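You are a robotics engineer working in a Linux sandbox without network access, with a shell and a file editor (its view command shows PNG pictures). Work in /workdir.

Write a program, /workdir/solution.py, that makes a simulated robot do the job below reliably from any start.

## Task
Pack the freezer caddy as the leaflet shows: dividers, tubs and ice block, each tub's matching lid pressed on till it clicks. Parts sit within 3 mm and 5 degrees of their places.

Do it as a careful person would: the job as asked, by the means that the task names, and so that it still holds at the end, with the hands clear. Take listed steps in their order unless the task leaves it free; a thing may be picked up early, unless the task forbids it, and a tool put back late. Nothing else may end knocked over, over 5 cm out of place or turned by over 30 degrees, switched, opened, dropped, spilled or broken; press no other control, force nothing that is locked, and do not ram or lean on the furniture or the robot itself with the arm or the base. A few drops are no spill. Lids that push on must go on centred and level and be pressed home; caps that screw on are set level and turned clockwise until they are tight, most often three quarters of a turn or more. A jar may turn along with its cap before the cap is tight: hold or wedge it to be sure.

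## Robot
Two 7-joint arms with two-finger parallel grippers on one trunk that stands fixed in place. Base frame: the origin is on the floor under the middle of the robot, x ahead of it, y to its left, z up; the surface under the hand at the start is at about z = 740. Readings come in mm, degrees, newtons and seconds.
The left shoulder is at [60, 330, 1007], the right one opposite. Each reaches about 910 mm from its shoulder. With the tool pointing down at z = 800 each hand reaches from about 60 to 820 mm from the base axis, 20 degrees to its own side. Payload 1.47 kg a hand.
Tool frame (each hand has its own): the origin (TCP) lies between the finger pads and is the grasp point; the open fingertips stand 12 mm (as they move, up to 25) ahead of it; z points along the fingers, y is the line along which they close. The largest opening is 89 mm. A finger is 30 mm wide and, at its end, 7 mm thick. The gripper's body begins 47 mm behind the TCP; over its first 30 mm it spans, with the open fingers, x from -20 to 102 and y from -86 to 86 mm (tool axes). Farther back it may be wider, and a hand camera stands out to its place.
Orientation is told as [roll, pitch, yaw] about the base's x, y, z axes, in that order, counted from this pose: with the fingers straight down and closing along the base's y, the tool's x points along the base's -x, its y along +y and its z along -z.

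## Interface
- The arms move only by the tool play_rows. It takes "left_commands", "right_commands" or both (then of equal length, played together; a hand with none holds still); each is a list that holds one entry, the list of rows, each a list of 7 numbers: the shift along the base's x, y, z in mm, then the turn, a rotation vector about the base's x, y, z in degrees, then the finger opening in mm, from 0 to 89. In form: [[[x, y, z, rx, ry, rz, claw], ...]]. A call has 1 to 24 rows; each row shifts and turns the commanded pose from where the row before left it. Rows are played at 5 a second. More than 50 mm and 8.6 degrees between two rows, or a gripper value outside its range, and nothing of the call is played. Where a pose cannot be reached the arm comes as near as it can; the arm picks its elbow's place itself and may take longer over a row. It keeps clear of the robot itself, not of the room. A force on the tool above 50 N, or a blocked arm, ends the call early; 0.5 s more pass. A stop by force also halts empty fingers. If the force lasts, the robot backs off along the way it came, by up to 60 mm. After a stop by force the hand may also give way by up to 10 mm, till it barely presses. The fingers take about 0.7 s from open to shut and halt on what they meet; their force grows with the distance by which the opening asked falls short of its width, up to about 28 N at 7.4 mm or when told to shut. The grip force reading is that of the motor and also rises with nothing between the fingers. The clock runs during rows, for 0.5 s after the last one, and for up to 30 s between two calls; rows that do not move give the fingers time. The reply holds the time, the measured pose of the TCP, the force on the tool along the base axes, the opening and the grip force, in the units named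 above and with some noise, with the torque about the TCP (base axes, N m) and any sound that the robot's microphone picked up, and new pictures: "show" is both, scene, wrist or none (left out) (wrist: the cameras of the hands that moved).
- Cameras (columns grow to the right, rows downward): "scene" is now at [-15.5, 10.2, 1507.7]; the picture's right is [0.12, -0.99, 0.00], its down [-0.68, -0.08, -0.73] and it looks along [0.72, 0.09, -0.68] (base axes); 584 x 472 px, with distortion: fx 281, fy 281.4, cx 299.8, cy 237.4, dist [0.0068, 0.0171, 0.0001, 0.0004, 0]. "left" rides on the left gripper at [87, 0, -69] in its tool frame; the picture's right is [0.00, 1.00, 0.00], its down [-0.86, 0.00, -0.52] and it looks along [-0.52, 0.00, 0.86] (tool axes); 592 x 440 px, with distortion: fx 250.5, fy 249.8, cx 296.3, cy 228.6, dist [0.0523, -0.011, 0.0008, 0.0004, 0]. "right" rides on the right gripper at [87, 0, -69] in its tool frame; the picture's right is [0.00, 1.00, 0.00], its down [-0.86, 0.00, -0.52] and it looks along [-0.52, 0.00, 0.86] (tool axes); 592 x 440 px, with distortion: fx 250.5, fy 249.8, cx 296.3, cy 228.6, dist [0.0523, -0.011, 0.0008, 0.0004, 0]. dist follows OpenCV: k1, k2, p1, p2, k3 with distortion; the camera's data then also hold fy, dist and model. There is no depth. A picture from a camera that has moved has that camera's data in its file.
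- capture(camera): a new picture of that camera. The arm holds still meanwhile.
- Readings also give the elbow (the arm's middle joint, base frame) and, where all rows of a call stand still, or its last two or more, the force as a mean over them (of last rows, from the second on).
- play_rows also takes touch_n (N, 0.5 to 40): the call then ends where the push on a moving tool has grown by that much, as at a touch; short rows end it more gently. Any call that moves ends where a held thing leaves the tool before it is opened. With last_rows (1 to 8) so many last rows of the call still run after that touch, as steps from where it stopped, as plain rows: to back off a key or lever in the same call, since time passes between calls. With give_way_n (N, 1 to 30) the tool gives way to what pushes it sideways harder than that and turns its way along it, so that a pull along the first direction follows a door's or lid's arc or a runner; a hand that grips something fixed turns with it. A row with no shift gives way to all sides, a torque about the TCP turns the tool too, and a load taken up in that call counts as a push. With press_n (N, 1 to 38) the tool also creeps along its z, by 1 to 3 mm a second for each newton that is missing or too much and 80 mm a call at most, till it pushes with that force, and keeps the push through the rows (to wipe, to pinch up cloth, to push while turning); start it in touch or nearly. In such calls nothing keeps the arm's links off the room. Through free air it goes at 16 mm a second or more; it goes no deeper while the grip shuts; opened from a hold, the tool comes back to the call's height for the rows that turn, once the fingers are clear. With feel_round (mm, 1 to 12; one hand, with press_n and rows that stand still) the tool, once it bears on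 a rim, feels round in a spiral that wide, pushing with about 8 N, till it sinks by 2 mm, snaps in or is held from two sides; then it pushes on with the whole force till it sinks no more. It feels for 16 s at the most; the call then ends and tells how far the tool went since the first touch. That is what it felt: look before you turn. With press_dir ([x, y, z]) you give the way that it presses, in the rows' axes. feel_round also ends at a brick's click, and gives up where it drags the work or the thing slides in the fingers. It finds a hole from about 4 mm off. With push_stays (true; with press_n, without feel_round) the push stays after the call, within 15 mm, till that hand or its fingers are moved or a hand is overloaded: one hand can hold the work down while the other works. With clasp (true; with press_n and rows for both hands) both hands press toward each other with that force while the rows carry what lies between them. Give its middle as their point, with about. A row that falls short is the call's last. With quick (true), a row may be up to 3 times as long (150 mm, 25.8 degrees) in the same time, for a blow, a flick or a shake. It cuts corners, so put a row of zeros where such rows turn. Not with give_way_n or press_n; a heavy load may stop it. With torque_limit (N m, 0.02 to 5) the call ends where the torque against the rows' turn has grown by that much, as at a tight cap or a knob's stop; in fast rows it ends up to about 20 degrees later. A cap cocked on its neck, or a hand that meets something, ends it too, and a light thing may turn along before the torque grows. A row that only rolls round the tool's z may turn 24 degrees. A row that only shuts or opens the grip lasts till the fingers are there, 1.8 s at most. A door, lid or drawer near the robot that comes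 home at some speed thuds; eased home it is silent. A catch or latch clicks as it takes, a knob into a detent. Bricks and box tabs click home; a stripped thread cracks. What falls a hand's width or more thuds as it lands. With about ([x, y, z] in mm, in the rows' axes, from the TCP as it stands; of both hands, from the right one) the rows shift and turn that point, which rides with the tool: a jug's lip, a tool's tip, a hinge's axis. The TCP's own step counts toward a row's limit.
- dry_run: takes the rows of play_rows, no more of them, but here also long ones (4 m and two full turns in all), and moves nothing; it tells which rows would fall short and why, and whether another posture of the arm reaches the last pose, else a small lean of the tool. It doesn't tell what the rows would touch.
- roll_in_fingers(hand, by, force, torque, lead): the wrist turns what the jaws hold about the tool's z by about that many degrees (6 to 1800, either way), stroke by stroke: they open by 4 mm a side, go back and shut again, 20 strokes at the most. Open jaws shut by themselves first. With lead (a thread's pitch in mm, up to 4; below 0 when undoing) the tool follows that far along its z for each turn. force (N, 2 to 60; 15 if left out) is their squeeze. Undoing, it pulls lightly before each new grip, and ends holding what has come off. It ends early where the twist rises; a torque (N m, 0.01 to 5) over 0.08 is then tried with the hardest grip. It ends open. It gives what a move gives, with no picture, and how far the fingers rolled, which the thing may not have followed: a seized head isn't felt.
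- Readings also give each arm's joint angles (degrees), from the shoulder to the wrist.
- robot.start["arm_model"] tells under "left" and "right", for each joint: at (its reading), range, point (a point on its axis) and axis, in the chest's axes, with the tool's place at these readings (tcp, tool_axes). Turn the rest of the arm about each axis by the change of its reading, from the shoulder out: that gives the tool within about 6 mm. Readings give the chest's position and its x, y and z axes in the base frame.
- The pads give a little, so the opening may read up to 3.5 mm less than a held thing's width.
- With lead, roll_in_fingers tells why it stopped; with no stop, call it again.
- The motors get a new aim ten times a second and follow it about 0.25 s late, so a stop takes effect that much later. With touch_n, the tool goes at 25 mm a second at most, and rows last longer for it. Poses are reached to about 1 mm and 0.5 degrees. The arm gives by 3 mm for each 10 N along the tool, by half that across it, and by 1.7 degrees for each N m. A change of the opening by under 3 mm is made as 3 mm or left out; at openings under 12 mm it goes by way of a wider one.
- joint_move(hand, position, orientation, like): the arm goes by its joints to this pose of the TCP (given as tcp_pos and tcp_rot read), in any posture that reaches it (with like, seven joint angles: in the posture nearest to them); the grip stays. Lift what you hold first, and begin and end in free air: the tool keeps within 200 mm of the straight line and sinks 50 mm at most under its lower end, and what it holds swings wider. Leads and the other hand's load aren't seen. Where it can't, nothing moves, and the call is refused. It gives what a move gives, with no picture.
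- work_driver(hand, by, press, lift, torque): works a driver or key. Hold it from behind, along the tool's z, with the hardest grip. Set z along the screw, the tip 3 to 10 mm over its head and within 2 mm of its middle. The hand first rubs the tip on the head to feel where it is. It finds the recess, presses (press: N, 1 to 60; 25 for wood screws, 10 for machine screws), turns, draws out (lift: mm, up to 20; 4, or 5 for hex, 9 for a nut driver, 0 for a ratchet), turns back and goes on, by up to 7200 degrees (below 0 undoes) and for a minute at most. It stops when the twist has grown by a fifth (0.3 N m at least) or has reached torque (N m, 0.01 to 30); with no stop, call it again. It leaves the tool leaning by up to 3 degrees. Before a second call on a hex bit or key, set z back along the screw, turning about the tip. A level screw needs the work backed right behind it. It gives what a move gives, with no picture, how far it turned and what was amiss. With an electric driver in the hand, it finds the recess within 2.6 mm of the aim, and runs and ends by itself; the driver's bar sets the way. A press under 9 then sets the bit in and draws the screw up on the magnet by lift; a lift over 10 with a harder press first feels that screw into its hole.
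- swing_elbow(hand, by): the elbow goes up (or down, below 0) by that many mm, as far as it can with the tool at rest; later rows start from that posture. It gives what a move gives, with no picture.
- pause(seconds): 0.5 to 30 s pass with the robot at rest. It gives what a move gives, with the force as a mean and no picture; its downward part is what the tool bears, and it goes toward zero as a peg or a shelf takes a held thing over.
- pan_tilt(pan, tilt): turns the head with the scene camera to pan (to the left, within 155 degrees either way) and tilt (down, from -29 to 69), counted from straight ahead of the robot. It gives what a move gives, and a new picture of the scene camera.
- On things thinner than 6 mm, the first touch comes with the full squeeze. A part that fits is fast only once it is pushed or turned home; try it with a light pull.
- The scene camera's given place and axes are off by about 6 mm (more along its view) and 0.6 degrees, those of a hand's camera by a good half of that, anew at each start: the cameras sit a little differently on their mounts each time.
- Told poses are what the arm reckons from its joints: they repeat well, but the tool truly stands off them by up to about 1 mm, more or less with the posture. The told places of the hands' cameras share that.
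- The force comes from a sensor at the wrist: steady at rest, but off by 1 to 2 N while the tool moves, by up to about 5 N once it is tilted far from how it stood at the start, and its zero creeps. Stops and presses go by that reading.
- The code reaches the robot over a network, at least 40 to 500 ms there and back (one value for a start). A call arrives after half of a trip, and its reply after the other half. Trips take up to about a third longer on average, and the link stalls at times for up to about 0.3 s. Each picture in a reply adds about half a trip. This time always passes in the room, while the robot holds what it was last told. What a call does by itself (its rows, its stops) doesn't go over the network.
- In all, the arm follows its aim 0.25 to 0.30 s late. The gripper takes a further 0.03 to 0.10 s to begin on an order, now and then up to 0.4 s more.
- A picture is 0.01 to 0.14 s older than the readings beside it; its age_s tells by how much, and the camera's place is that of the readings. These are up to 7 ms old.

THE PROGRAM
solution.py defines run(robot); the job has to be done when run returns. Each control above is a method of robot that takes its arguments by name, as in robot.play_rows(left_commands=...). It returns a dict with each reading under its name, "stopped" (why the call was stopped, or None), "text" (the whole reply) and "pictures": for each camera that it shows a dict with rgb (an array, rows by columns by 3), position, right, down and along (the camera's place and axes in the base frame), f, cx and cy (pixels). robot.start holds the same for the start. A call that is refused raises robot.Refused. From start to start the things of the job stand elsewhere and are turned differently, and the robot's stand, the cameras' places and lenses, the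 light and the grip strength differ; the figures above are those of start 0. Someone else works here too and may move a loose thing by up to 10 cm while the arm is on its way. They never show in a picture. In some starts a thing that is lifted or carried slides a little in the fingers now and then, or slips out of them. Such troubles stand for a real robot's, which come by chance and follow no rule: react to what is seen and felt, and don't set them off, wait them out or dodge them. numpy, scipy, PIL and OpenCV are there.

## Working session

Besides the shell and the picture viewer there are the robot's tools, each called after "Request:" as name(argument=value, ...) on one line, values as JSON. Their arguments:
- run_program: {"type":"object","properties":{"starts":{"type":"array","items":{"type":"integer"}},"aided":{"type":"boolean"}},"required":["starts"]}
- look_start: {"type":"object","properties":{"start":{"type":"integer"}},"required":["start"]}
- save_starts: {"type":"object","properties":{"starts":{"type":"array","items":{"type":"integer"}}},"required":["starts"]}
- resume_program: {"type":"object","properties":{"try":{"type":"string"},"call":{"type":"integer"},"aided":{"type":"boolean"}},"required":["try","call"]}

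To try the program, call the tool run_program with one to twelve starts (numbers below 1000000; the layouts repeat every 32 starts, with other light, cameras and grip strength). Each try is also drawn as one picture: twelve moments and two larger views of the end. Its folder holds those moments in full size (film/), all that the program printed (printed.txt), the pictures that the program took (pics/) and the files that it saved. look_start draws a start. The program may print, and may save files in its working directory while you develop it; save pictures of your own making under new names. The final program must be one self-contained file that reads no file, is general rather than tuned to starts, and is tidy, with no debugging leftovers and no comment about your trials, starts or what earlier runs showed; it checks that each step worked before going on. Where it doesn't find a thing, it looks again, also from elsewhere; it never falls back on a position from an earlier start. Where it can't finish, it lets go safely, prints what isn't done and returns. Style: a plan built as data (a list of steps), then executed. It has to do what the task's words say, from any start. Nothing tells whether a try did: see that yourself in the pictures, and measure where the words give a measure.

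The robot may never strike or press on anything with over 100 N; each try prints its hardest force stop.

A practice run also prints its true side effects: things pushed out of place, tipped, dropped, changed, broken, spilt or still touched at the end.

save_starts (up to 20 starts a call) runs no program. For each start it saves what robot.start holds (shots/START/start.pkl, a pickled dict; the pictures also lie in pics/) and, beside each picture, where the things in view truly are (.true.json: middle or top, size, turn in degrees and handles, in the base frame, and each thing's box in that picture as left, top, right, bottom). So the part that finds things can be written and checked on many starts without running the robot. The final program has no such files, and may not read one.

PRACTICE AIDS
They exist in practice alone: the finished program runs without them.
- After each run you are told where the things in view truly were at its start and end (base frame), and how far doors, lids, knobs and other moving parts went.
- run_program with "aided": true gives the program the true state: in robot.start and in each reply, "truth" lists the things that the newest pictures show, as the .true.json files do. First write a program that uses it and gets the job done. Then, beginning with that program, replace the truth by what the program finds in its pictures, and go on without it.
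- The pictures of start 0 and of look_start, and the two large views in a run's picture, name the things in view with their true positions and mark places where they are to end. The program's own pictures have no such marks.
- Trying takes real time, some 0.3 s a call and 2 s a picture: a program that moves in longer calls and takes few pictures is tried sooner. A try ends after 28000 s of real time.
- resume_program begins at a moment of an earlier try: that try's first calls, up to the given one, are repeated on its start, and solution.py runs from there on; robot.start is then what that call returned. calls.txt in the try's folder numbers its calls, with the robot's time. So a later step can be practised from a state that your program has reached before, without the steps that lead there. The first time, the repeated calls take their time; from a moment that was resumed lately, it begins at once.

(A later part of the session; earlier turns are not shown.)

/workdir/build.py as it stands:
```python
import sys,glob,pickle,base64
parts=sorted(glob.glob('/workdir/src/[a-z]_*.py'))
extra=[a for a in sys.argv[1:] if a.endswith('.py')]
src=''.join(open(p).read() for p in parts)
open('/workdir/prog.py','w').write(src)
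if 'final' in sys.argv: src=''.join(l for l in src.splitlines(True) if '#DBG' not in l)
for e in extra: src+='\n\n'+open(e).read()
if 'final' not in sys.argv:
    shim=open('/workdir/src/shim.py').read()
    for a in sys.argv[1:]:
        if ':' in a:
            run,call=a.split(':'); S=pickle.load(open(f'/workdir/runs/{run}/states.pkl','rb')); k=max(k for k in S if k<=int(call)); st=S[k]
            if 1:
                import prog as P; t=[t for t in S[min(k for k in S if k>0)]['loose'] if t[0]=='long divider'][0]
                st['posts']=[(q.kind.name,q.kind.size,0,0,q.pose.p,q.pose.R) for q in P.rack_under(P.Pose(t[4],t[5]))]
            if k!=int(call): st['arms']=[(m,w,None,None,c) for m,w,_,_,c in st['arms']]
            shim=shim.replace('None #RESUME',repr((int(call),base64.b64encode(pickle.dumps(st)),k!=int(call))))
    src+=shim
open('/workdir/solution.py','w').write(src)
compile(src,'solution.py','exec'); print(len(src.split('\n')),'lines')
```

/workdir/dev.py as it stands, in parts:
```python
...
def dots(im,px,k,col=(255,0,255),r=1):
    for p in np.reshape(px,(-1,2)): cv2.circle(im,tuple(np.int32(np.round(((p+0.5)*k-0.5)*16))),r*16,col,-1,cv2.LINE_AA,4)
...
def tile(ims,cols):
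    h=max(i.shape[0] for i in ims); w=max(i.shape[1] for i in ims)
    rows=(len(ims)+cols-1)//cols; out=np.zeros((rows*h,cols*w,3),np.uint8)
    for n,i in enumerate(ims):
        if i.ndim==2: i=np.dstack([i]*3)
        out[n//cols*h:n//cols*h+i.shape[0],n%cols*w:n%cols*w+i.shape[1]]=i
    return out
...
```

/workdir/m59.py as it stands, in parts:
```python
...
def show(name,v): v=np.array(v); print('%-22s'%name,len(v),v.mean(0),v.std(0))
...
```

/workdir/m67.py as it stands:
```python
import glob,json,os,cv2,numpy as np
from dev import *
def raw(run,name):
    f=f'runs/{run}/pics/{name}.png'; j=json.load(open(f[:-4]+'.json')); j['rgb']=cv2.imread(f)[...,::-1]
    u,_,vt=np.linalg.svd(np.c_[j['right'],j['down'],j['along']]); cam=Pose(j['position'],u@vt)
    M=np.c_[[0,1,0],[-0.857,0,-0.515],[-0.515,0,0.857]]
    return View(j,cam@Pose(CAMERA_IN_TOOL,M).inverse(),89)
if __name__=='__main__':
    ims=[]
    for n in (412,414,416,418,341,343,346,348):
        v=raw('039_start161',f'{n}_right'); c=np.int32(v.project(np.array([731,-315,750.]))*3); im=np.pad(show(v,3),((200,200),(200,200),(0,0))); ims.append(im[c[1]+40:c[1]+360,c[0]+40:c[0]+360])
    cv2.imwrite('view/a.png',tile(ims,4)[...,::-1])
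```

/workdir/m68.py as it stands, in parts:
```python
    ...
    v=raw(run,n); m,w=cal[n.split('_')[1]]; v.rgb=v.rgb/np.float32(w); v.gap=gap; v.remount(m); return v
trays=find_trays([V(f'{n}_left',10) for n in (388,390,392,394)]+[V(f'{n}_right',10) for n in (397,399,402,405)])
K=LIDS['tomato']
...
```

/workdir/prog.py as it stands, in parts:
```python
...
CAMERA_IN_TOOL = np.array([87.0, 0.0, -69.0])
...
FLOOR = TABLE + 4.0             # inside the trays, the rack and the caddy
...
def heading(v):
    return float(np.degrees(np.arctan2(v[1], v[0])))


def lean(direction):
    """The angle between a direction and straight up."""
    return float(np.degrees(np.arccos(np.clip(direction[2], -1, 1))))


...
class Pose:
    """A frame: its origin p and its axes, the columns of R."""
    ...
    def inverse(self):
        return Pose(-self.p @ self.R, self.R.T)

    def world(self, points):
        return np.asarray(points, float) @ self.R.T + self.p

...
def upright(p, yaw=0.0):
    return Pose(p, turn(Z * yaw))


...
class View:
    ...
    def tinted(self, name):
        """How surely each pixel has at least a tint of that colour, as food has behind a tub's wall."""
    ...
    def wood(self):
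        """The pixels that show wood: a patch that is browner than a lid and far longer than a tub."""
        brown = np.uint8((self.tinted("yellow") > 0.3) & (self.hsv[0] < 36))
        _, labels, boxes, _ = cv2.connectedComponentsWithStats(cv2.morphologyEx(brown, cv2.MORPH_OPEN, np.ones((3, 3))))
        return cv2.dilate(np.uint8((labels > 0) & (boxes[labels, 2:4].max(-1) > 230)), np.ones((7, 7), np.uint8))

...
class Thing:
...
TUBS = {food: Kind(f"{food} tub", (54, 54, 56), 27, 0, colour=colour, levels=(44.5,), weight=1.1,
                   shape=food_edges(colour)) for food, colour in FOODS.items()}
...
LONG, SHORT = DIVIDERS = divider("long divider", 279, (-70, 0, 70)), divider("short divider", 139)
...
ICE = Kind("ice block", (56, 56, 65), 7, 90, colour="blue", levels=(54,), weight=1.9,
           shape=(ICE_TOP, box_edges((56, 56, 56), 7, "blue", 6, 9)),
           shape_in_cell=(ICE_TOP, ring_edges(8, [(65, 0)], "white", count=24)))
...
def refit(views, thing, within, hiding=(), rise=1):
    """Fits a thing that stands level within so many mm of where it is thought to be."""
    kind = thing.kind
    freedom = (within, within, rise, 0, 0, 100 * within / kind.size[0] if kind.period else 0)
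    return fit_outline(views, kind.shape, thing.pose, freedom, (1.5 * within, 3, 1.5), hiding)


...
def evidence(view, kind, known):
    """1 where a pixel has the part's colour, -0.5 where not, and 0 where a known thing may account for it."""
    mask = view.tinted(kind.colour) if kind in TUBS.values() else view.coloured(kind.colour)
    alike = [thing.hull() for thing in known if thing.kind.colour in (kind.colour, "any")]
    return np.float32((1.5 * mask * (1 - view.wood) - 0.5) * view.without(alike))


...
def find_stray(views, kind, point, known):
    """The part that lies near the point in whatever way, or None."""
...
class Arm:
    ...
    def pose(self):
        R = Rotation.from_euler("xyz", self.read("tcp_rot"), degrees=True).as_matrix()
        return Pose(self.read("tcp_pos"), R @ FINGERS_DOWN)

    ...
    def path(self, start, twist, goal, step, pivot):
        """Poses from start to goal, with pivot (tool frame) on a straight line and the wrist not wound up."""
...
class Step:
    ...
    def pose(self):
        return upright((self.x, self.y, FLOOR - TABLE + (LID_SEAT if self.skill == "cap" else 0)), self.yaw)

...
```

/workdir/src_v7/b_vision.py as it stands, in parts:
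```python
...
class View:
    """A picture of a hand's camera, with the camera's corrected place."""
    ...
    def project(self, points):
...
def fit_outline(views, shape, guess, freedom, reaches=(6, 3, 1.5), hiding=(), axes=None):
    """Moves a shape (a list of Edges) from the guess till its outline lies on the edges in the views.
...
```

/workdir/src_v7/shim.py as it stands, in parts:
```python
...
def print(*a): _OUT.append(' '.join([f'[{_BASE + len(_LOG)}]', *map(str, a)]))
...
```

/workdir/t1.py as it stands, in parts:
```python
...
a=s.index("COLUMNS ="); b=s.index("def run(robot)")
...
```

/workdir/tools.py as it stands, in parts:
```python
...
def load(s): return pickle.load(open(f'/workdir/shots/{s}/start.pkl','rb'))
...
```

View /workdir/view/a.png

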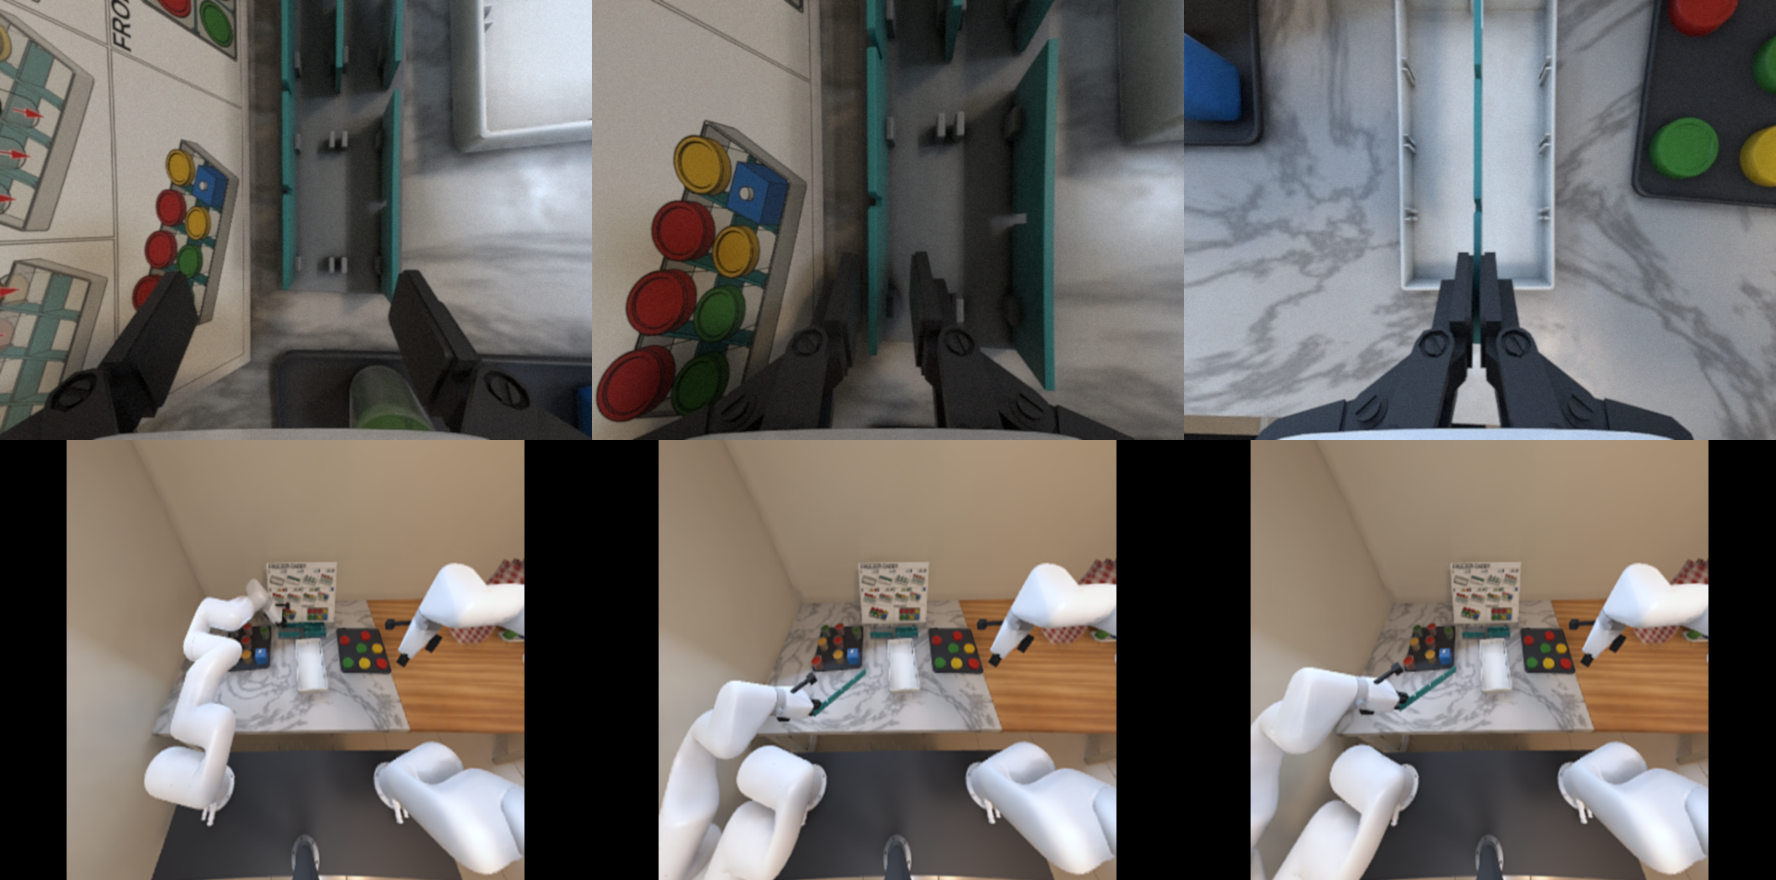

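```bash
cd /workdir && sed -n 30,135p src/e_grips.py; grep -n "CLEAR\b.*=\|^HIGH\|^FLOOR\|^TABLE" src/*.py | head; cat > m71.py <<'E'
from m67 import *
run='041_start183'
g=raw(run,'091_left'); v=raw(run,'098_left')
true=upright((796,0,FLOOR),-90)
fit=refit([g],Thing(LONG,true),4); print('at grip',fit.change,fit.support)
grasp=upright([*fit.pose.p[:2],FLOOR],fit.pose.yaw).inverse()@g.tool
guess=v.tool@grasp.inverse(); print(guess.p,guess.yaw,lean(guess.R[:,2]))
pads = upright(v.tool.world(Z * 15), heading(v.tool.R[:, 1]) - 90)
for fr,w in (((3,1.5,.5,0,0,1.5),(4,2,1.5)),((5,1.5,5,0,6,1.5),(8,4,2,1.5)),((3,3,.5,0,0,1.5),(4,2,1.5))):
    f=fit_outline([v],LONG.shape,guess,fr,w,axes=pads); print(f.change,f.support,f.count,f.doubt)
im=show(v,4)
dots(im,v.project(guess.world(LONG.shape[0].points)),4); dots(im,v.project(guess.world(LONG.shape[1].points)),4,(255,255,0))
cv2.imwrite('view/a.png',np.rot90(im[:1400,1000:1350,::-1]))
E
python3 m71.py; grep -n "def fit_outline" -A75 src/b_vision.py | cut -d- -f2- | cut -c1-130
```

```text
def opening_for(width):
    """The opening with which the fingers come and go."""
    return width + (20 if width < 20 else 12)


def holds(handle):
    """Poses of the tool in the thing's frame, each with its cost."""
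    for tilt, shift in itertools.product(handle.tilts, handle.shifts):
        R = tool_axes(0, tilt)
        aside = 0.0 if handle.period else min(9.0, 0.45 * tilt)
        tip = np.array([shift - aside, 0, handle.low + 15 * np.sin(np.radians(tilt))])
        cost = ((tilt - 10) / 30) ** 2 if handle.period else tilt / 15
        yield Pose(tip - R[:, 2] * fingertip(handle.width), R), cost + 0.002 * shift


@lru_cache(maxsize=None)
def gripper_points(width):
    """Points on the fingers, on the way that they close, and on the gripper's body and camera, in the tool frame."""
    tip, half = fingertip(opening_for(width)), opening_for(width) / 2
    finger = np.r_[corners(np.linspace(-15, 15, 5), (half + 7,), (tip, tip - 12, tip - 25, tip - 38)),
                   corners(np.linspace(-15, 15, 5), (half + 1, width / 2 + 2), (fingertip(width),)),
                   corners((-9, 0, 9), (half + 12.5,), (tip - 8, tip - 22, tip - 38)),
                   corners((-15, 15), (half + 18,), (tip - 38,)), corners((-15, 15), (half + 44,), (tip - 66,)),
                   corners((-22, 60, 104), (0, 48), (-47, -77))]
    return np.r_[finger, finger * (1, -1, 1)]


def room_cost(tool, points, obstacles):
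    """Grows as the points, which ride with the tool, come within a few mm of an obstacle."""
    near = [thing for thing in obstacles if flat_distance(thing.pose.p, tool.p) < 130 + thing.kind.size[0] / 2]
    return (max([0.0] + [7 - thing.distance(tool.world(points)).min() for thing in near]) / 3) ** 2


def reach_cost(arm, tool):
    return 3 * max(arm.strain(tool), arm.strain(tool.shifted(Z * 70)))


def lifted(tool, held=NOTHING, height=CLEAR):
    """The tool pose, raised till the fingers and the points that they hold are above that height."""
    lowest = tool.world(np.r_[corners((-15, 15), (-20, 20), (25,)), held])[:, 2].min()
    return tool.shifted(Z * max(0.0, height - lowest))


def viewpoint(tool, point, bearing):
    """The tool pose, shifted level till its camera sees the point so many degrees beyond its axis."""
    ray = tool.R @ turn(Y * (bearing - CAMERA_TILT)) @ Z
    eye = tool.world(CAMERA_IN_TOOL)
    return tool.shifted(point - eye - ray * (point[2] - eye[2]) / ray[2])


@dataclass
class Grip:
    """A way to bring a thing to its place: the tool lies at frame @ hold."""
    arm: Arm
    handle: Handle
    hold: Pose
    pick: Pose                  # the frame at which it is picked, in the thing's frame
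    place: Pose                 # the frame at which it is set down, in the place's frame
    cost: float

    def tool_on(self, thing):
        return thing.pose @ self.pick @ self.hold


def best_frame(arm, width, hold, pose, frames, obstacles):
    """The cheapest of the frames (each with its own cost) for the hold, at a thing or a place with this pose."""
    points, best = gripper_points(width), (np.inf, None)
    for frame, cost in frames:
        tool = pose @ frame @ hold
        cost += reach_cost(arm, tool)
        if cost < best[0]:
            cost += room_cost(tool, points, obstacles)
            best = min(best, (cost, frame), key=lambda entry: entry[0])
    return best


def choose_grip(arms, thing, around_thing, place, around_place, handle=None):
    """The arm, hold and turns that are easiest to reach and keep farthest from the things around."""
    kind, handle = thing.kind, handle or handle_of(thing.kind)
    turns = np.arange(0, 360, handle.period or 5)
    picks = [(Pose(R=turn(Z * yaw) @ turn(X * roll)), (roll / 4) ** 2) for yaw in turns for roll in handle.leans]
    grips = []
    for arm, (hold, cost) in itertools.product(arms, holds(handle)):
        pick_cost, pick = best_frame(arm, handle.width, hold, thing.pose, picks, around_thing)
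        yaws = pick.yaw + np.arange(0, 360, kind.period) if kind.period else turns
        places = [(upright((0, 0, 0), yaw), 0.0) for yaw in yaws]
        place_cost, set_down = best_frame(arm, handle.width, hold, place, places, around_place)
        grips.append(Grip(arm, handle, hold, pick, set_down, cost + pick_cost + place_cost))
    return min(grips, key=lambda grip: grip.cost)
src/a_geometry.py:24:TABLE = 740.0
src/a_geometry.py:25:FLOOR = TABLE + 4.0             # inside the trays, the rack and the caddy
src/a_geometry.py:26:CLEAR = TABLE + 78.0            # above everything that stands on the table
src/a_geometry.py:27:HIGH = TABLE + 145.0            # also above what may have fallen onto the caddy
at grip [2.98 1.31 0.31 0.   0.   0.33] 0.8135593220338984
[537.24 -39.6  867.77] 3.5112839952208295 8.2901957590604
[0. 0. 0. 0. 0. 0.] 0.0 0 [3.  1.5 0.5 0.  0.  1.5]
[ 1.42  5.97 -2.99  0.   -2.19 -0.3 ] 0.6885245901639344 42 [0.32 0.19 4.62 0.   2.06 0.12]
[0. 0. 0. 0. 0. 0.] 0.0 0 [3.  3.  0.5 0.  0.  1.5]
266:def fit_outline(views, shape, guess, freedom, reaches=(6, 3, 1.5), hiding=(), axes=None):
    """Moves a shape (a list of Edges) from the guess till its outline lies on the edges in the views.

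    freedom tells how far the guess may be off along and about the axes (its own, if none are given).
    hiding lists the hulls of things that stand in front.
    """
    freedom, axes = np.array(freedom, float), axes or guess
    basis, offset = np.diag(freedom)[:, freedom > 0], axes.inverse() @ guess
    masks = [view.without(hiding) for view in views]

    def moved(x):
        return axes.nudged(basis @ x) @ offset

    def misses(x):
        pose = moved(x)
        return np.concatenate([((view.project(pose.world(points)) - pixels) * normal).sum(1)
                               for view, points, pixels, normal in found])

    x = np.zeros(basis.shape[1])
    for reach in reaches:
        results = [edge_points(view, mask, edges, moved(x), reach)
                   for view, mask in zip(views, masks) for edges in shape]
        found = [result for result, count in results if count and len(result[1])]
        if sum(len(result[1]) for result in found) < 8:
            return Fit(guess, 0.0, 0, 0, 0 * freedom, freedom)
        for _ in range(5):
            miss = misses(x)
            slope = np.array([misses(x + 1e-3 * e) - miss for e in np.eye(len(x))]).T / 1e-3
            weight = 1 / (1 + (miss / max(0.5, 1.5 * np.median(np.abs(miss)))) ** 2)
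            stiffness = slope.T @ (slope * weight[:, None]) + np.eye(len(x))
            x = x - np.linalg.solve(stiffness, slope.T @ (weight * miss) + x)
    hits = Counter(itertools.compress([view for view, points, _, _ in found for _ in points], np.abs(misses(x)) < 1.2))
    count = sum(hits.values())
    doubt = np.sqrt(np.diag(basis @ np.linalg.inv(stiffness) @ basis.T))
    support, witnesses = count / sum(n for _, n in results), sum(n > 15 for n in hits.values())
    return Fit(moved(x), support, count, witnesses, basis @ x, doubt)
```

View /workdir/view/a.png

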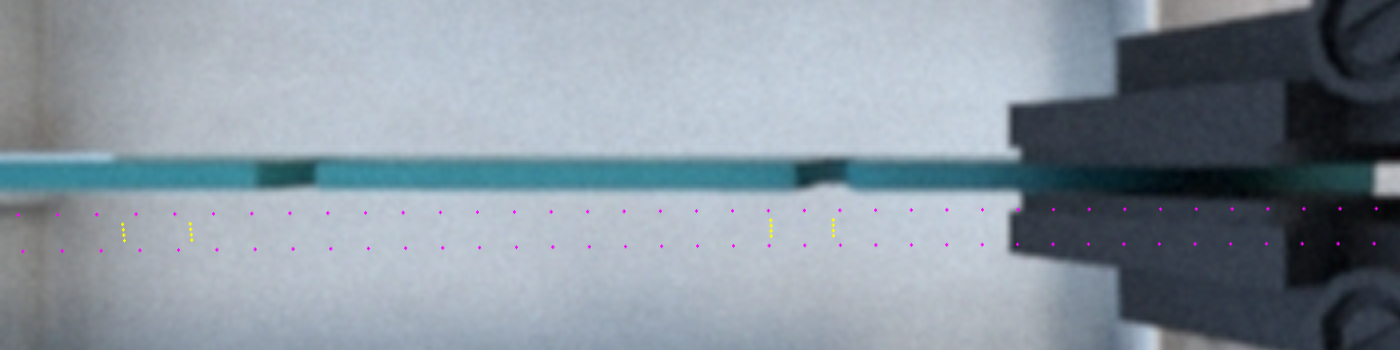

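```bash
cd /workdir && cat > m72.py <<'E'
from m67 import *
run='041_start190'
names=sorted([os.path.basename(f)[:-4] for f in glob.glob(f'runs/{run}/pics/*_left.png')],key=lambda n:int(n.split('_')[0]))
for n in names:
    if 560<int(n.split('_')[0])<1000:
        j=json.load(open(f'runs/{run}/pics/{n}.json')); p=np.array(j['position']); a=np.array(j['along']); print(n,np.round(p),np.round((p+a*(770-p[2])/a[2])[:2]),end=' | ')
E
python3 m72.py
```

```text
597_left [ 701.  480. 1060.] [645. 480.] | 599_left [ 701.  370. 1059.] [643. 370.] | 601_left [ 702.  210. 1059.] [644. 210.] | 603_left [ 701.   51. 1059.] [645.  51.] | 649_left [ 482.  441. 1079.] [392. 441.] | 651_left [ 481.  301. 1079.] [391. 301.] | 654_left [ 481.  141. 1079.] [391. 141.] | 656_left [ 481.  -19. 1079.] [393. -19.] | 691_left [ 518.  243. 1012.] [518. 389.] | 693_left [ 670.  360. 1012.] [529. 399.] | 695_left [ 559.  553. 1012.] [522. 412.] | 697_left [ 382.  479. 1012.] [508. 406.] | 703_left [ 602.  481. 1088.] [585. 480.] | 705_left [ 601.  341. 1090.] [585. 340.] | 707_left [ 601.  181. 1089.] [584. 182.] | 709_left [ 602.   21. 1089.] [584.  20.] | 751_left [ 701.  480. 1059.] [644. 481.] | 753_left [ 701.  371. 1059.] [643. 371.] | 755_left [ 701.  211. 1059.] [643. 211.] | 757_left [ 701.   51. 1059.] [644.  51.] | 802_left [ 481.  441. 1079.] [392. 441.] | 804_left [ 480.  301. 1079.] [391. 301.] | 807_left [ 482.  141. 1079.] [392. 141.] | 809_left [ 481.  -19. 1079.] [392. -19.] | 822_left [ 439.  264. 1014.] [512. 391.] | 824_left [ 628.  289. 1012.] [525. 394.] | 826_left [ 631.  511. 1013.] [527. 408.] | 828_left [ 440.  538. 1013.] [512. 410.] | 846_left [ 601.  480. 1090.] [583. 481.] | 848_left [ 601.  340. 1089.] [583. 341.] | 850_left [ 601.  181. 1089.] [583. 179.] | 852_left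 [ 601.   21. 1089.] [583.  20.] | 895_left [ 702.  481. 1059.] [645. 480.] | 897_left [ 700.  371. 1059.] [643. 370.] | 899_left [ 702.  210. 1059.] [645. 210.] | 901_left [ 701.   51. 1059.] [644.  51.] | 945_left [ 481.  440. 1079.] [392. 441.] | 947_left [ 481.  301. 1079.] [392. 300.] | 949_left [ 481.  141. 1079.] [392. 140.] | 951_left [ 481.  -19. 1079.] [392. -20.] | 986_left [ 476.  249. 1011.] [515. 391.] | 988_left [ 653.  322. 1013.] [527. 397.] | 990_left [ 596.  538. 1012.] [522. 411.] | 992_left [ 407.  513. 1012.] [510. 410.] | 997_left [ 602.  481. 1088.] [582. 480.] | 999_left [ 600.  341. 1089.] [583. 340.] | 
```

```bash
cd /workdir && python3 build.py >/dev/null; grep -n "def tinted" -B22 -A22 src/b_vision.py | cut -c1-135; cat > m73.py <<'E'
from m67 import *
import time
run='041_start190'
def white(v):
    px=v.rgb[v.free>0][::20]; grey=px[(np.ptp(px,axis=1)<0.3*px.max(1))&(px.max(1)>80)]; return np.median(grey/grey.mean(1,keepdims=True),0)
names=sorted([os.path.basename(f)[:-4] for f in glob.glob(f'runs/{run}/pics/*_left.png')],key=lambda n:int(n.split('_')[0]))
W=np.median([white(raw(run,n)) for n in names[1:12]],0); print(W)
def rawv(name):
    f=f'runs/{run}/pics/{name}.png'; j=json.load(open(f[:-4]+'.json')); j['rgb']=cv2.imread(f)[...,::-1]
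    u,_,vt=np.linalg.svd(np.c_[j['right'],j['down'],j['along']]); cam=Pose(j['position'],u@vt)
    M=np.c_[[0,1,0],[-0.857,0,-0.515],[-0.515,0,0.857]]
    return View(j,cam@Pose(CAMERA_IN_TOOL,M).inverse(),89,np.zeros(6),W)
kind=TUBS['broth']; known=[Thing(ICE,upright((517,371,FLOOR),-90))]
sets=[[rawv(f'{n}_left') for n in s] for s in ((691,693,695,697),(822,824,826,828),(986,988,990,992))]
if __name__=='__main__':
    ims=[]
    for vs in sets[:2]:
        t=time.time(); th=find_stray(vs,kind,np.array([520,440,770.]),known); print(th and (th.middle,lean(th.pose.R[:,2])),time.time()-t)
        for mode in (0,1):
            for v in vs:
                c=np.int32(v.project(np.array([537,434,769.]))*3)
                im=show(v,3) if mode==0 else up(np.uint8((evidence(v,kind,known)+.5)*170)[...,None].repeat(3,2),3)
                im=np.pad(im,((200,200),(200,200),(0,0))); ims.append(im[c[1]+60:c[1]+340,c[0]+60:c[0]+340])
    cv2.imwrite('view/a.png',tile(ims,4)[...,::-1])
E
python3 m73.py
```

```text
52-    def channel(self, name):
53-        """A map in which things of that colour stand out; "white" is brightness."""
54-        if name not in self.maps:
55-            r, g, b = cv2.split(cv2.GaussianBlur(self.rgb, (0, 0), 0.7))
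56-            self.maps[name] = {"red": lambda: r - (g + b) / 2, "yellow": lambda: (r + g) / 2 - b,
57-                               "green": lambda: 1.5 * (g - 0.35 * r - 0.65 * b),
58-                               "teal": lambda: np.minimum(g, b) - r, "blue": lambda: b - (r + g) / 2,
59-                               "white": lambda: 80 * np.log((r + g + b) / 3 + 20)}[name]()
60-        return self.maps[name]
61-
62-    @cached_property
63-    def hsv(self):
64-        return cv2.split(cv2.cvtColor(cv2.GaussianBlur(self.rgb, (0, 0), 1.0), cv2.COLOR_RGB2HSV))
65-
66-    def coloured(self, name):
67-        """How surely each pixel has that colour, from 0 to 1."""
68-        hue, saturation, value = self.hsv
69-        middle, width = HUES[name]
70-        least = {"green": 0.1, "teal": 0.2}.get(name, 0.3)
71-        return (np.clip((width - np.abs(wrap(hue - middle))) / 4 + 0.5, 0, 1)
72-                * np.clip((saturation * value / (value + 5) - least) / 0.15, 0, 1)).astype(np.float32)
73-
74:    def tinted(self, name):
75-        """How surely each pixel has at least a tint of that colour, as food has behind a tub's wall."""
76-        r, g, b = cv2.split(np.log(cv2.GaussianBlur(self.rgb, (0, 0), 1.2) + 12))
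77-        green, warm = (tint - np.median(tint) for tint in (g - (r + b) / 2, r - b))
78-        tests = {"red": (-green - 0.055, warm / 4 + 0.02),
79-                 "yellow": (warm / 5 - 0.055, green + 0.01, warm / 2 - green),
80-                 "green": (green - 0.045, green - np.abs(warm) / 2 + 0.01)}[name]
81-        return np.clip(np.min(tests, 0) / 0.04 + 0.5, 0, 1)
82-
83-    @cached_property
84-    def wood(self):
85-        """The pixels that show wood: a patch that is browner than a lid and far longer than a tub."""
86-        brown = np.uint8((self.tinted("yellow") > 0.3) & (self.hsv[0] < 36))
87-        _, labels, boxes, _ = cv2.connectedComponentsWithStats(cv2.morphologyEx(brown, cv2.MORPH_OPEN, np.ones((3, 3))))
88-        return cv2.dilate(np.uint8((labels > 0) & (boxes[labels, 2:4].max(-1) > 230)), np.ones((7, 7), np.uint8))
89-
90-    def bright_lines(self):
91-        """How surely each pixel lies on a thin bright line, from 0 to 1."""
92-        lines = cv2.morphologyEx(self.channel("white"), cv2.MORPH_TOPHAT, np.ones((9, 9), np.uint8))
93-        return np.clip((lines - 2) / 8, 0, 1)
94-
95-
96-def sample(image, pixels):
[1.02 1.01 0.98]
   sighting broth tub [520. 436. 744.] 0.09
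   silhouette 0.20 0.93 [ 5527.27 -1740.35 -9042.5 ] 75
None 1.4224786758422852
   sighting broth tub [524. 444. 744.] 0.10
   silhouette -0.50 -1.40 [ -6202.05 -37488.21 -80109.6 ] 75
None 1.217207670211792
```

View /workdir/view/a.png

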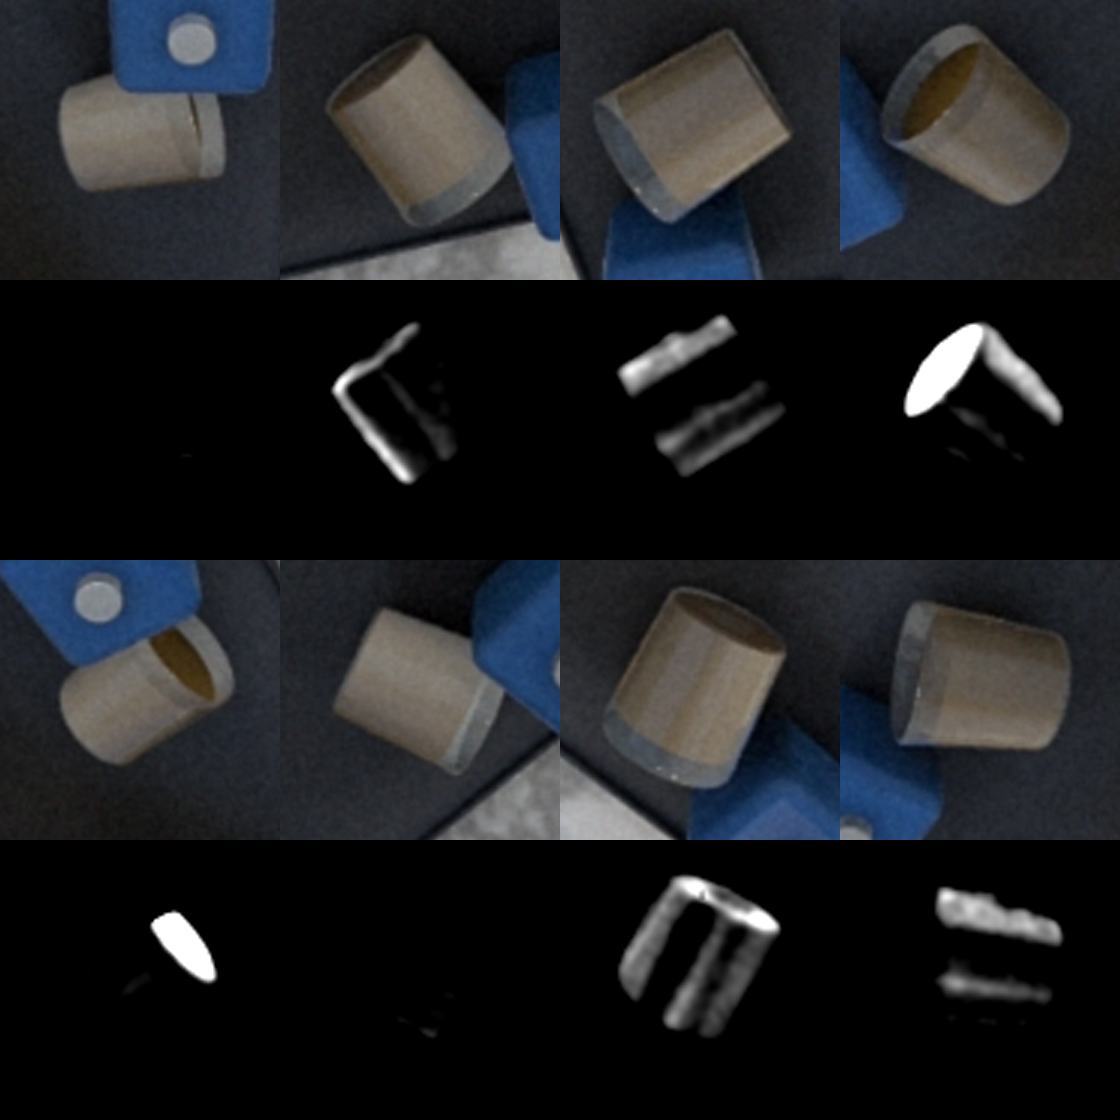

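```bash
cd /workdir && cat > m74.py <<'E'
from m73 import *
for vs in sets:
  for v in vs:
    r,g,b=cv2.split(np.log(cv2.GaussianBlur(v.rgb,(0,0),1.2)+12)); G,Wm=g-(r+b)/2,r-b
    c=np.int32(v.project(np.array([539,440,769.]))); s=np.s_[c[1]-10:c[1]+10,c[0]-10:c[0]+10]; L=np.s_[max(0,c[1]-90):c[1]+90,max(0,c[0]-90):c[0]+90]
    br=(r>np.log(130))
    print('tub G %.3f W %.3f | median G %.3f W %.3f | local G %.3f W %.3f | bright G %.3f W %.3f'%(np.median(G[s]),np.median(Wm[s]),np.median(G),np.median(Wm),np.median(G[L]),np.median(Wm[L]),np.median(G[br]),np.median(Wm[br])), 'wood',v.wood[s].mean())
cv2.imwrite('view/a.png',tile([show(v,1) for v in sets[0]]+[np.uint8(v.tinted('yellow')*255)[...,None].repeat(3,2) for v in sets[0]],4)[...,::-1])
E
python3 m74.py; grep -n "tinted" src/*.py; ls -t m*.py | head -30 | tr '\n' ' '; grep -l find_stray *.py | tr '\n' ' '
```

```text
[1.02 1.01 0.98]
tub G 0.006 W 0.132 | median G -0.001 W -0.004 | local G -0.006 W -0.045 | bright G -0.001 W -0.001 wood 0.0
tub G 0.012 W 0.172 | median G -0.002 W -0.001 | local G -0.006 W -0.080 | bright G -0.003 W 0.008 wood 0.0
tub G 0.005 W 0.147 | median G -0.003 W -0.016 | local G -0.010 W -0.106 | bright G -0.002 W 0.002 wood 0.0
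tub G 0.005 W 0.141 | median G -0.001 W -0.002 | local G -0.010 W -0.089 | bright G -0.001 W 0.007 wood 0.0
tub G 0.006 W 0.132 | median G -0.003 W -0.006 | local G -0.005 W -0.032 | bright G -0.002 W 0.002 wood 0.0
tub G 0.008 W 0.149 | median G -0.001 W -0.003 | local G -0.008 W -0.066 | bright G -0.002 W 0.008 wood 0.0
tub G 0.010 W 0.178 | median G -0.002 W -0.009 | local G -0.007 W -0.074 | bright G -0.003 W -0.006 wood 0.0
tub G 0.010 W 0.165 | median G -0.003 W -0.009 | local G -0.009 W -0.111 | bright G -0.003 W -0.001 wood 0.0
tub G 0.007 W 0.126 | median G -0.002 W -0.003 | local G -0.005 W -0.041 | bright G -0.002 W 0.000 wood 0.0
tub G 0.007 W 0.154 | median G -0.002 W -0.001 | local G -0.007 W -0.073 | bright G -0.003 W 0.013 wood 0.0
tub G 0.005 W 0.148 | median G -0.003 W -0.017 | local G -0.008 W -0.086 | bright G -0.002 W -0.004 wood 0.0
tub G 0.010 W 0.161 | median G -0.003 W -0.009 | local G -0.010 W -0.111 | bright G -0.003 W -0.007 wood 0.0
src/b_vision.py:74:    def tinted(self, name):
src/b_vision.py:86:        brown = np.uint8((self.tinted("yellow") > 0.3) & (self.hsv[0] < 36))
src/c_ways.py:17:    mask = view.tinted(kind.colour) if kind in TUBS.values() else view.coloured(kind.colour)
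m74.py m73.py m72.py m71.py m70.py m66.py m65.py m69.py m68.py m67.py m64.py m63.py m62.py m61.py m60.py m59.py m58.py m57.py m56.py m55.py m54.py m53.py moved.py m52.py m51.py m50.py m49.py m48.py m47.py m46.py final_v1.py final_v2.py m21.py m23.py m24.py m68.py m73.py prog.py solution.py 
```

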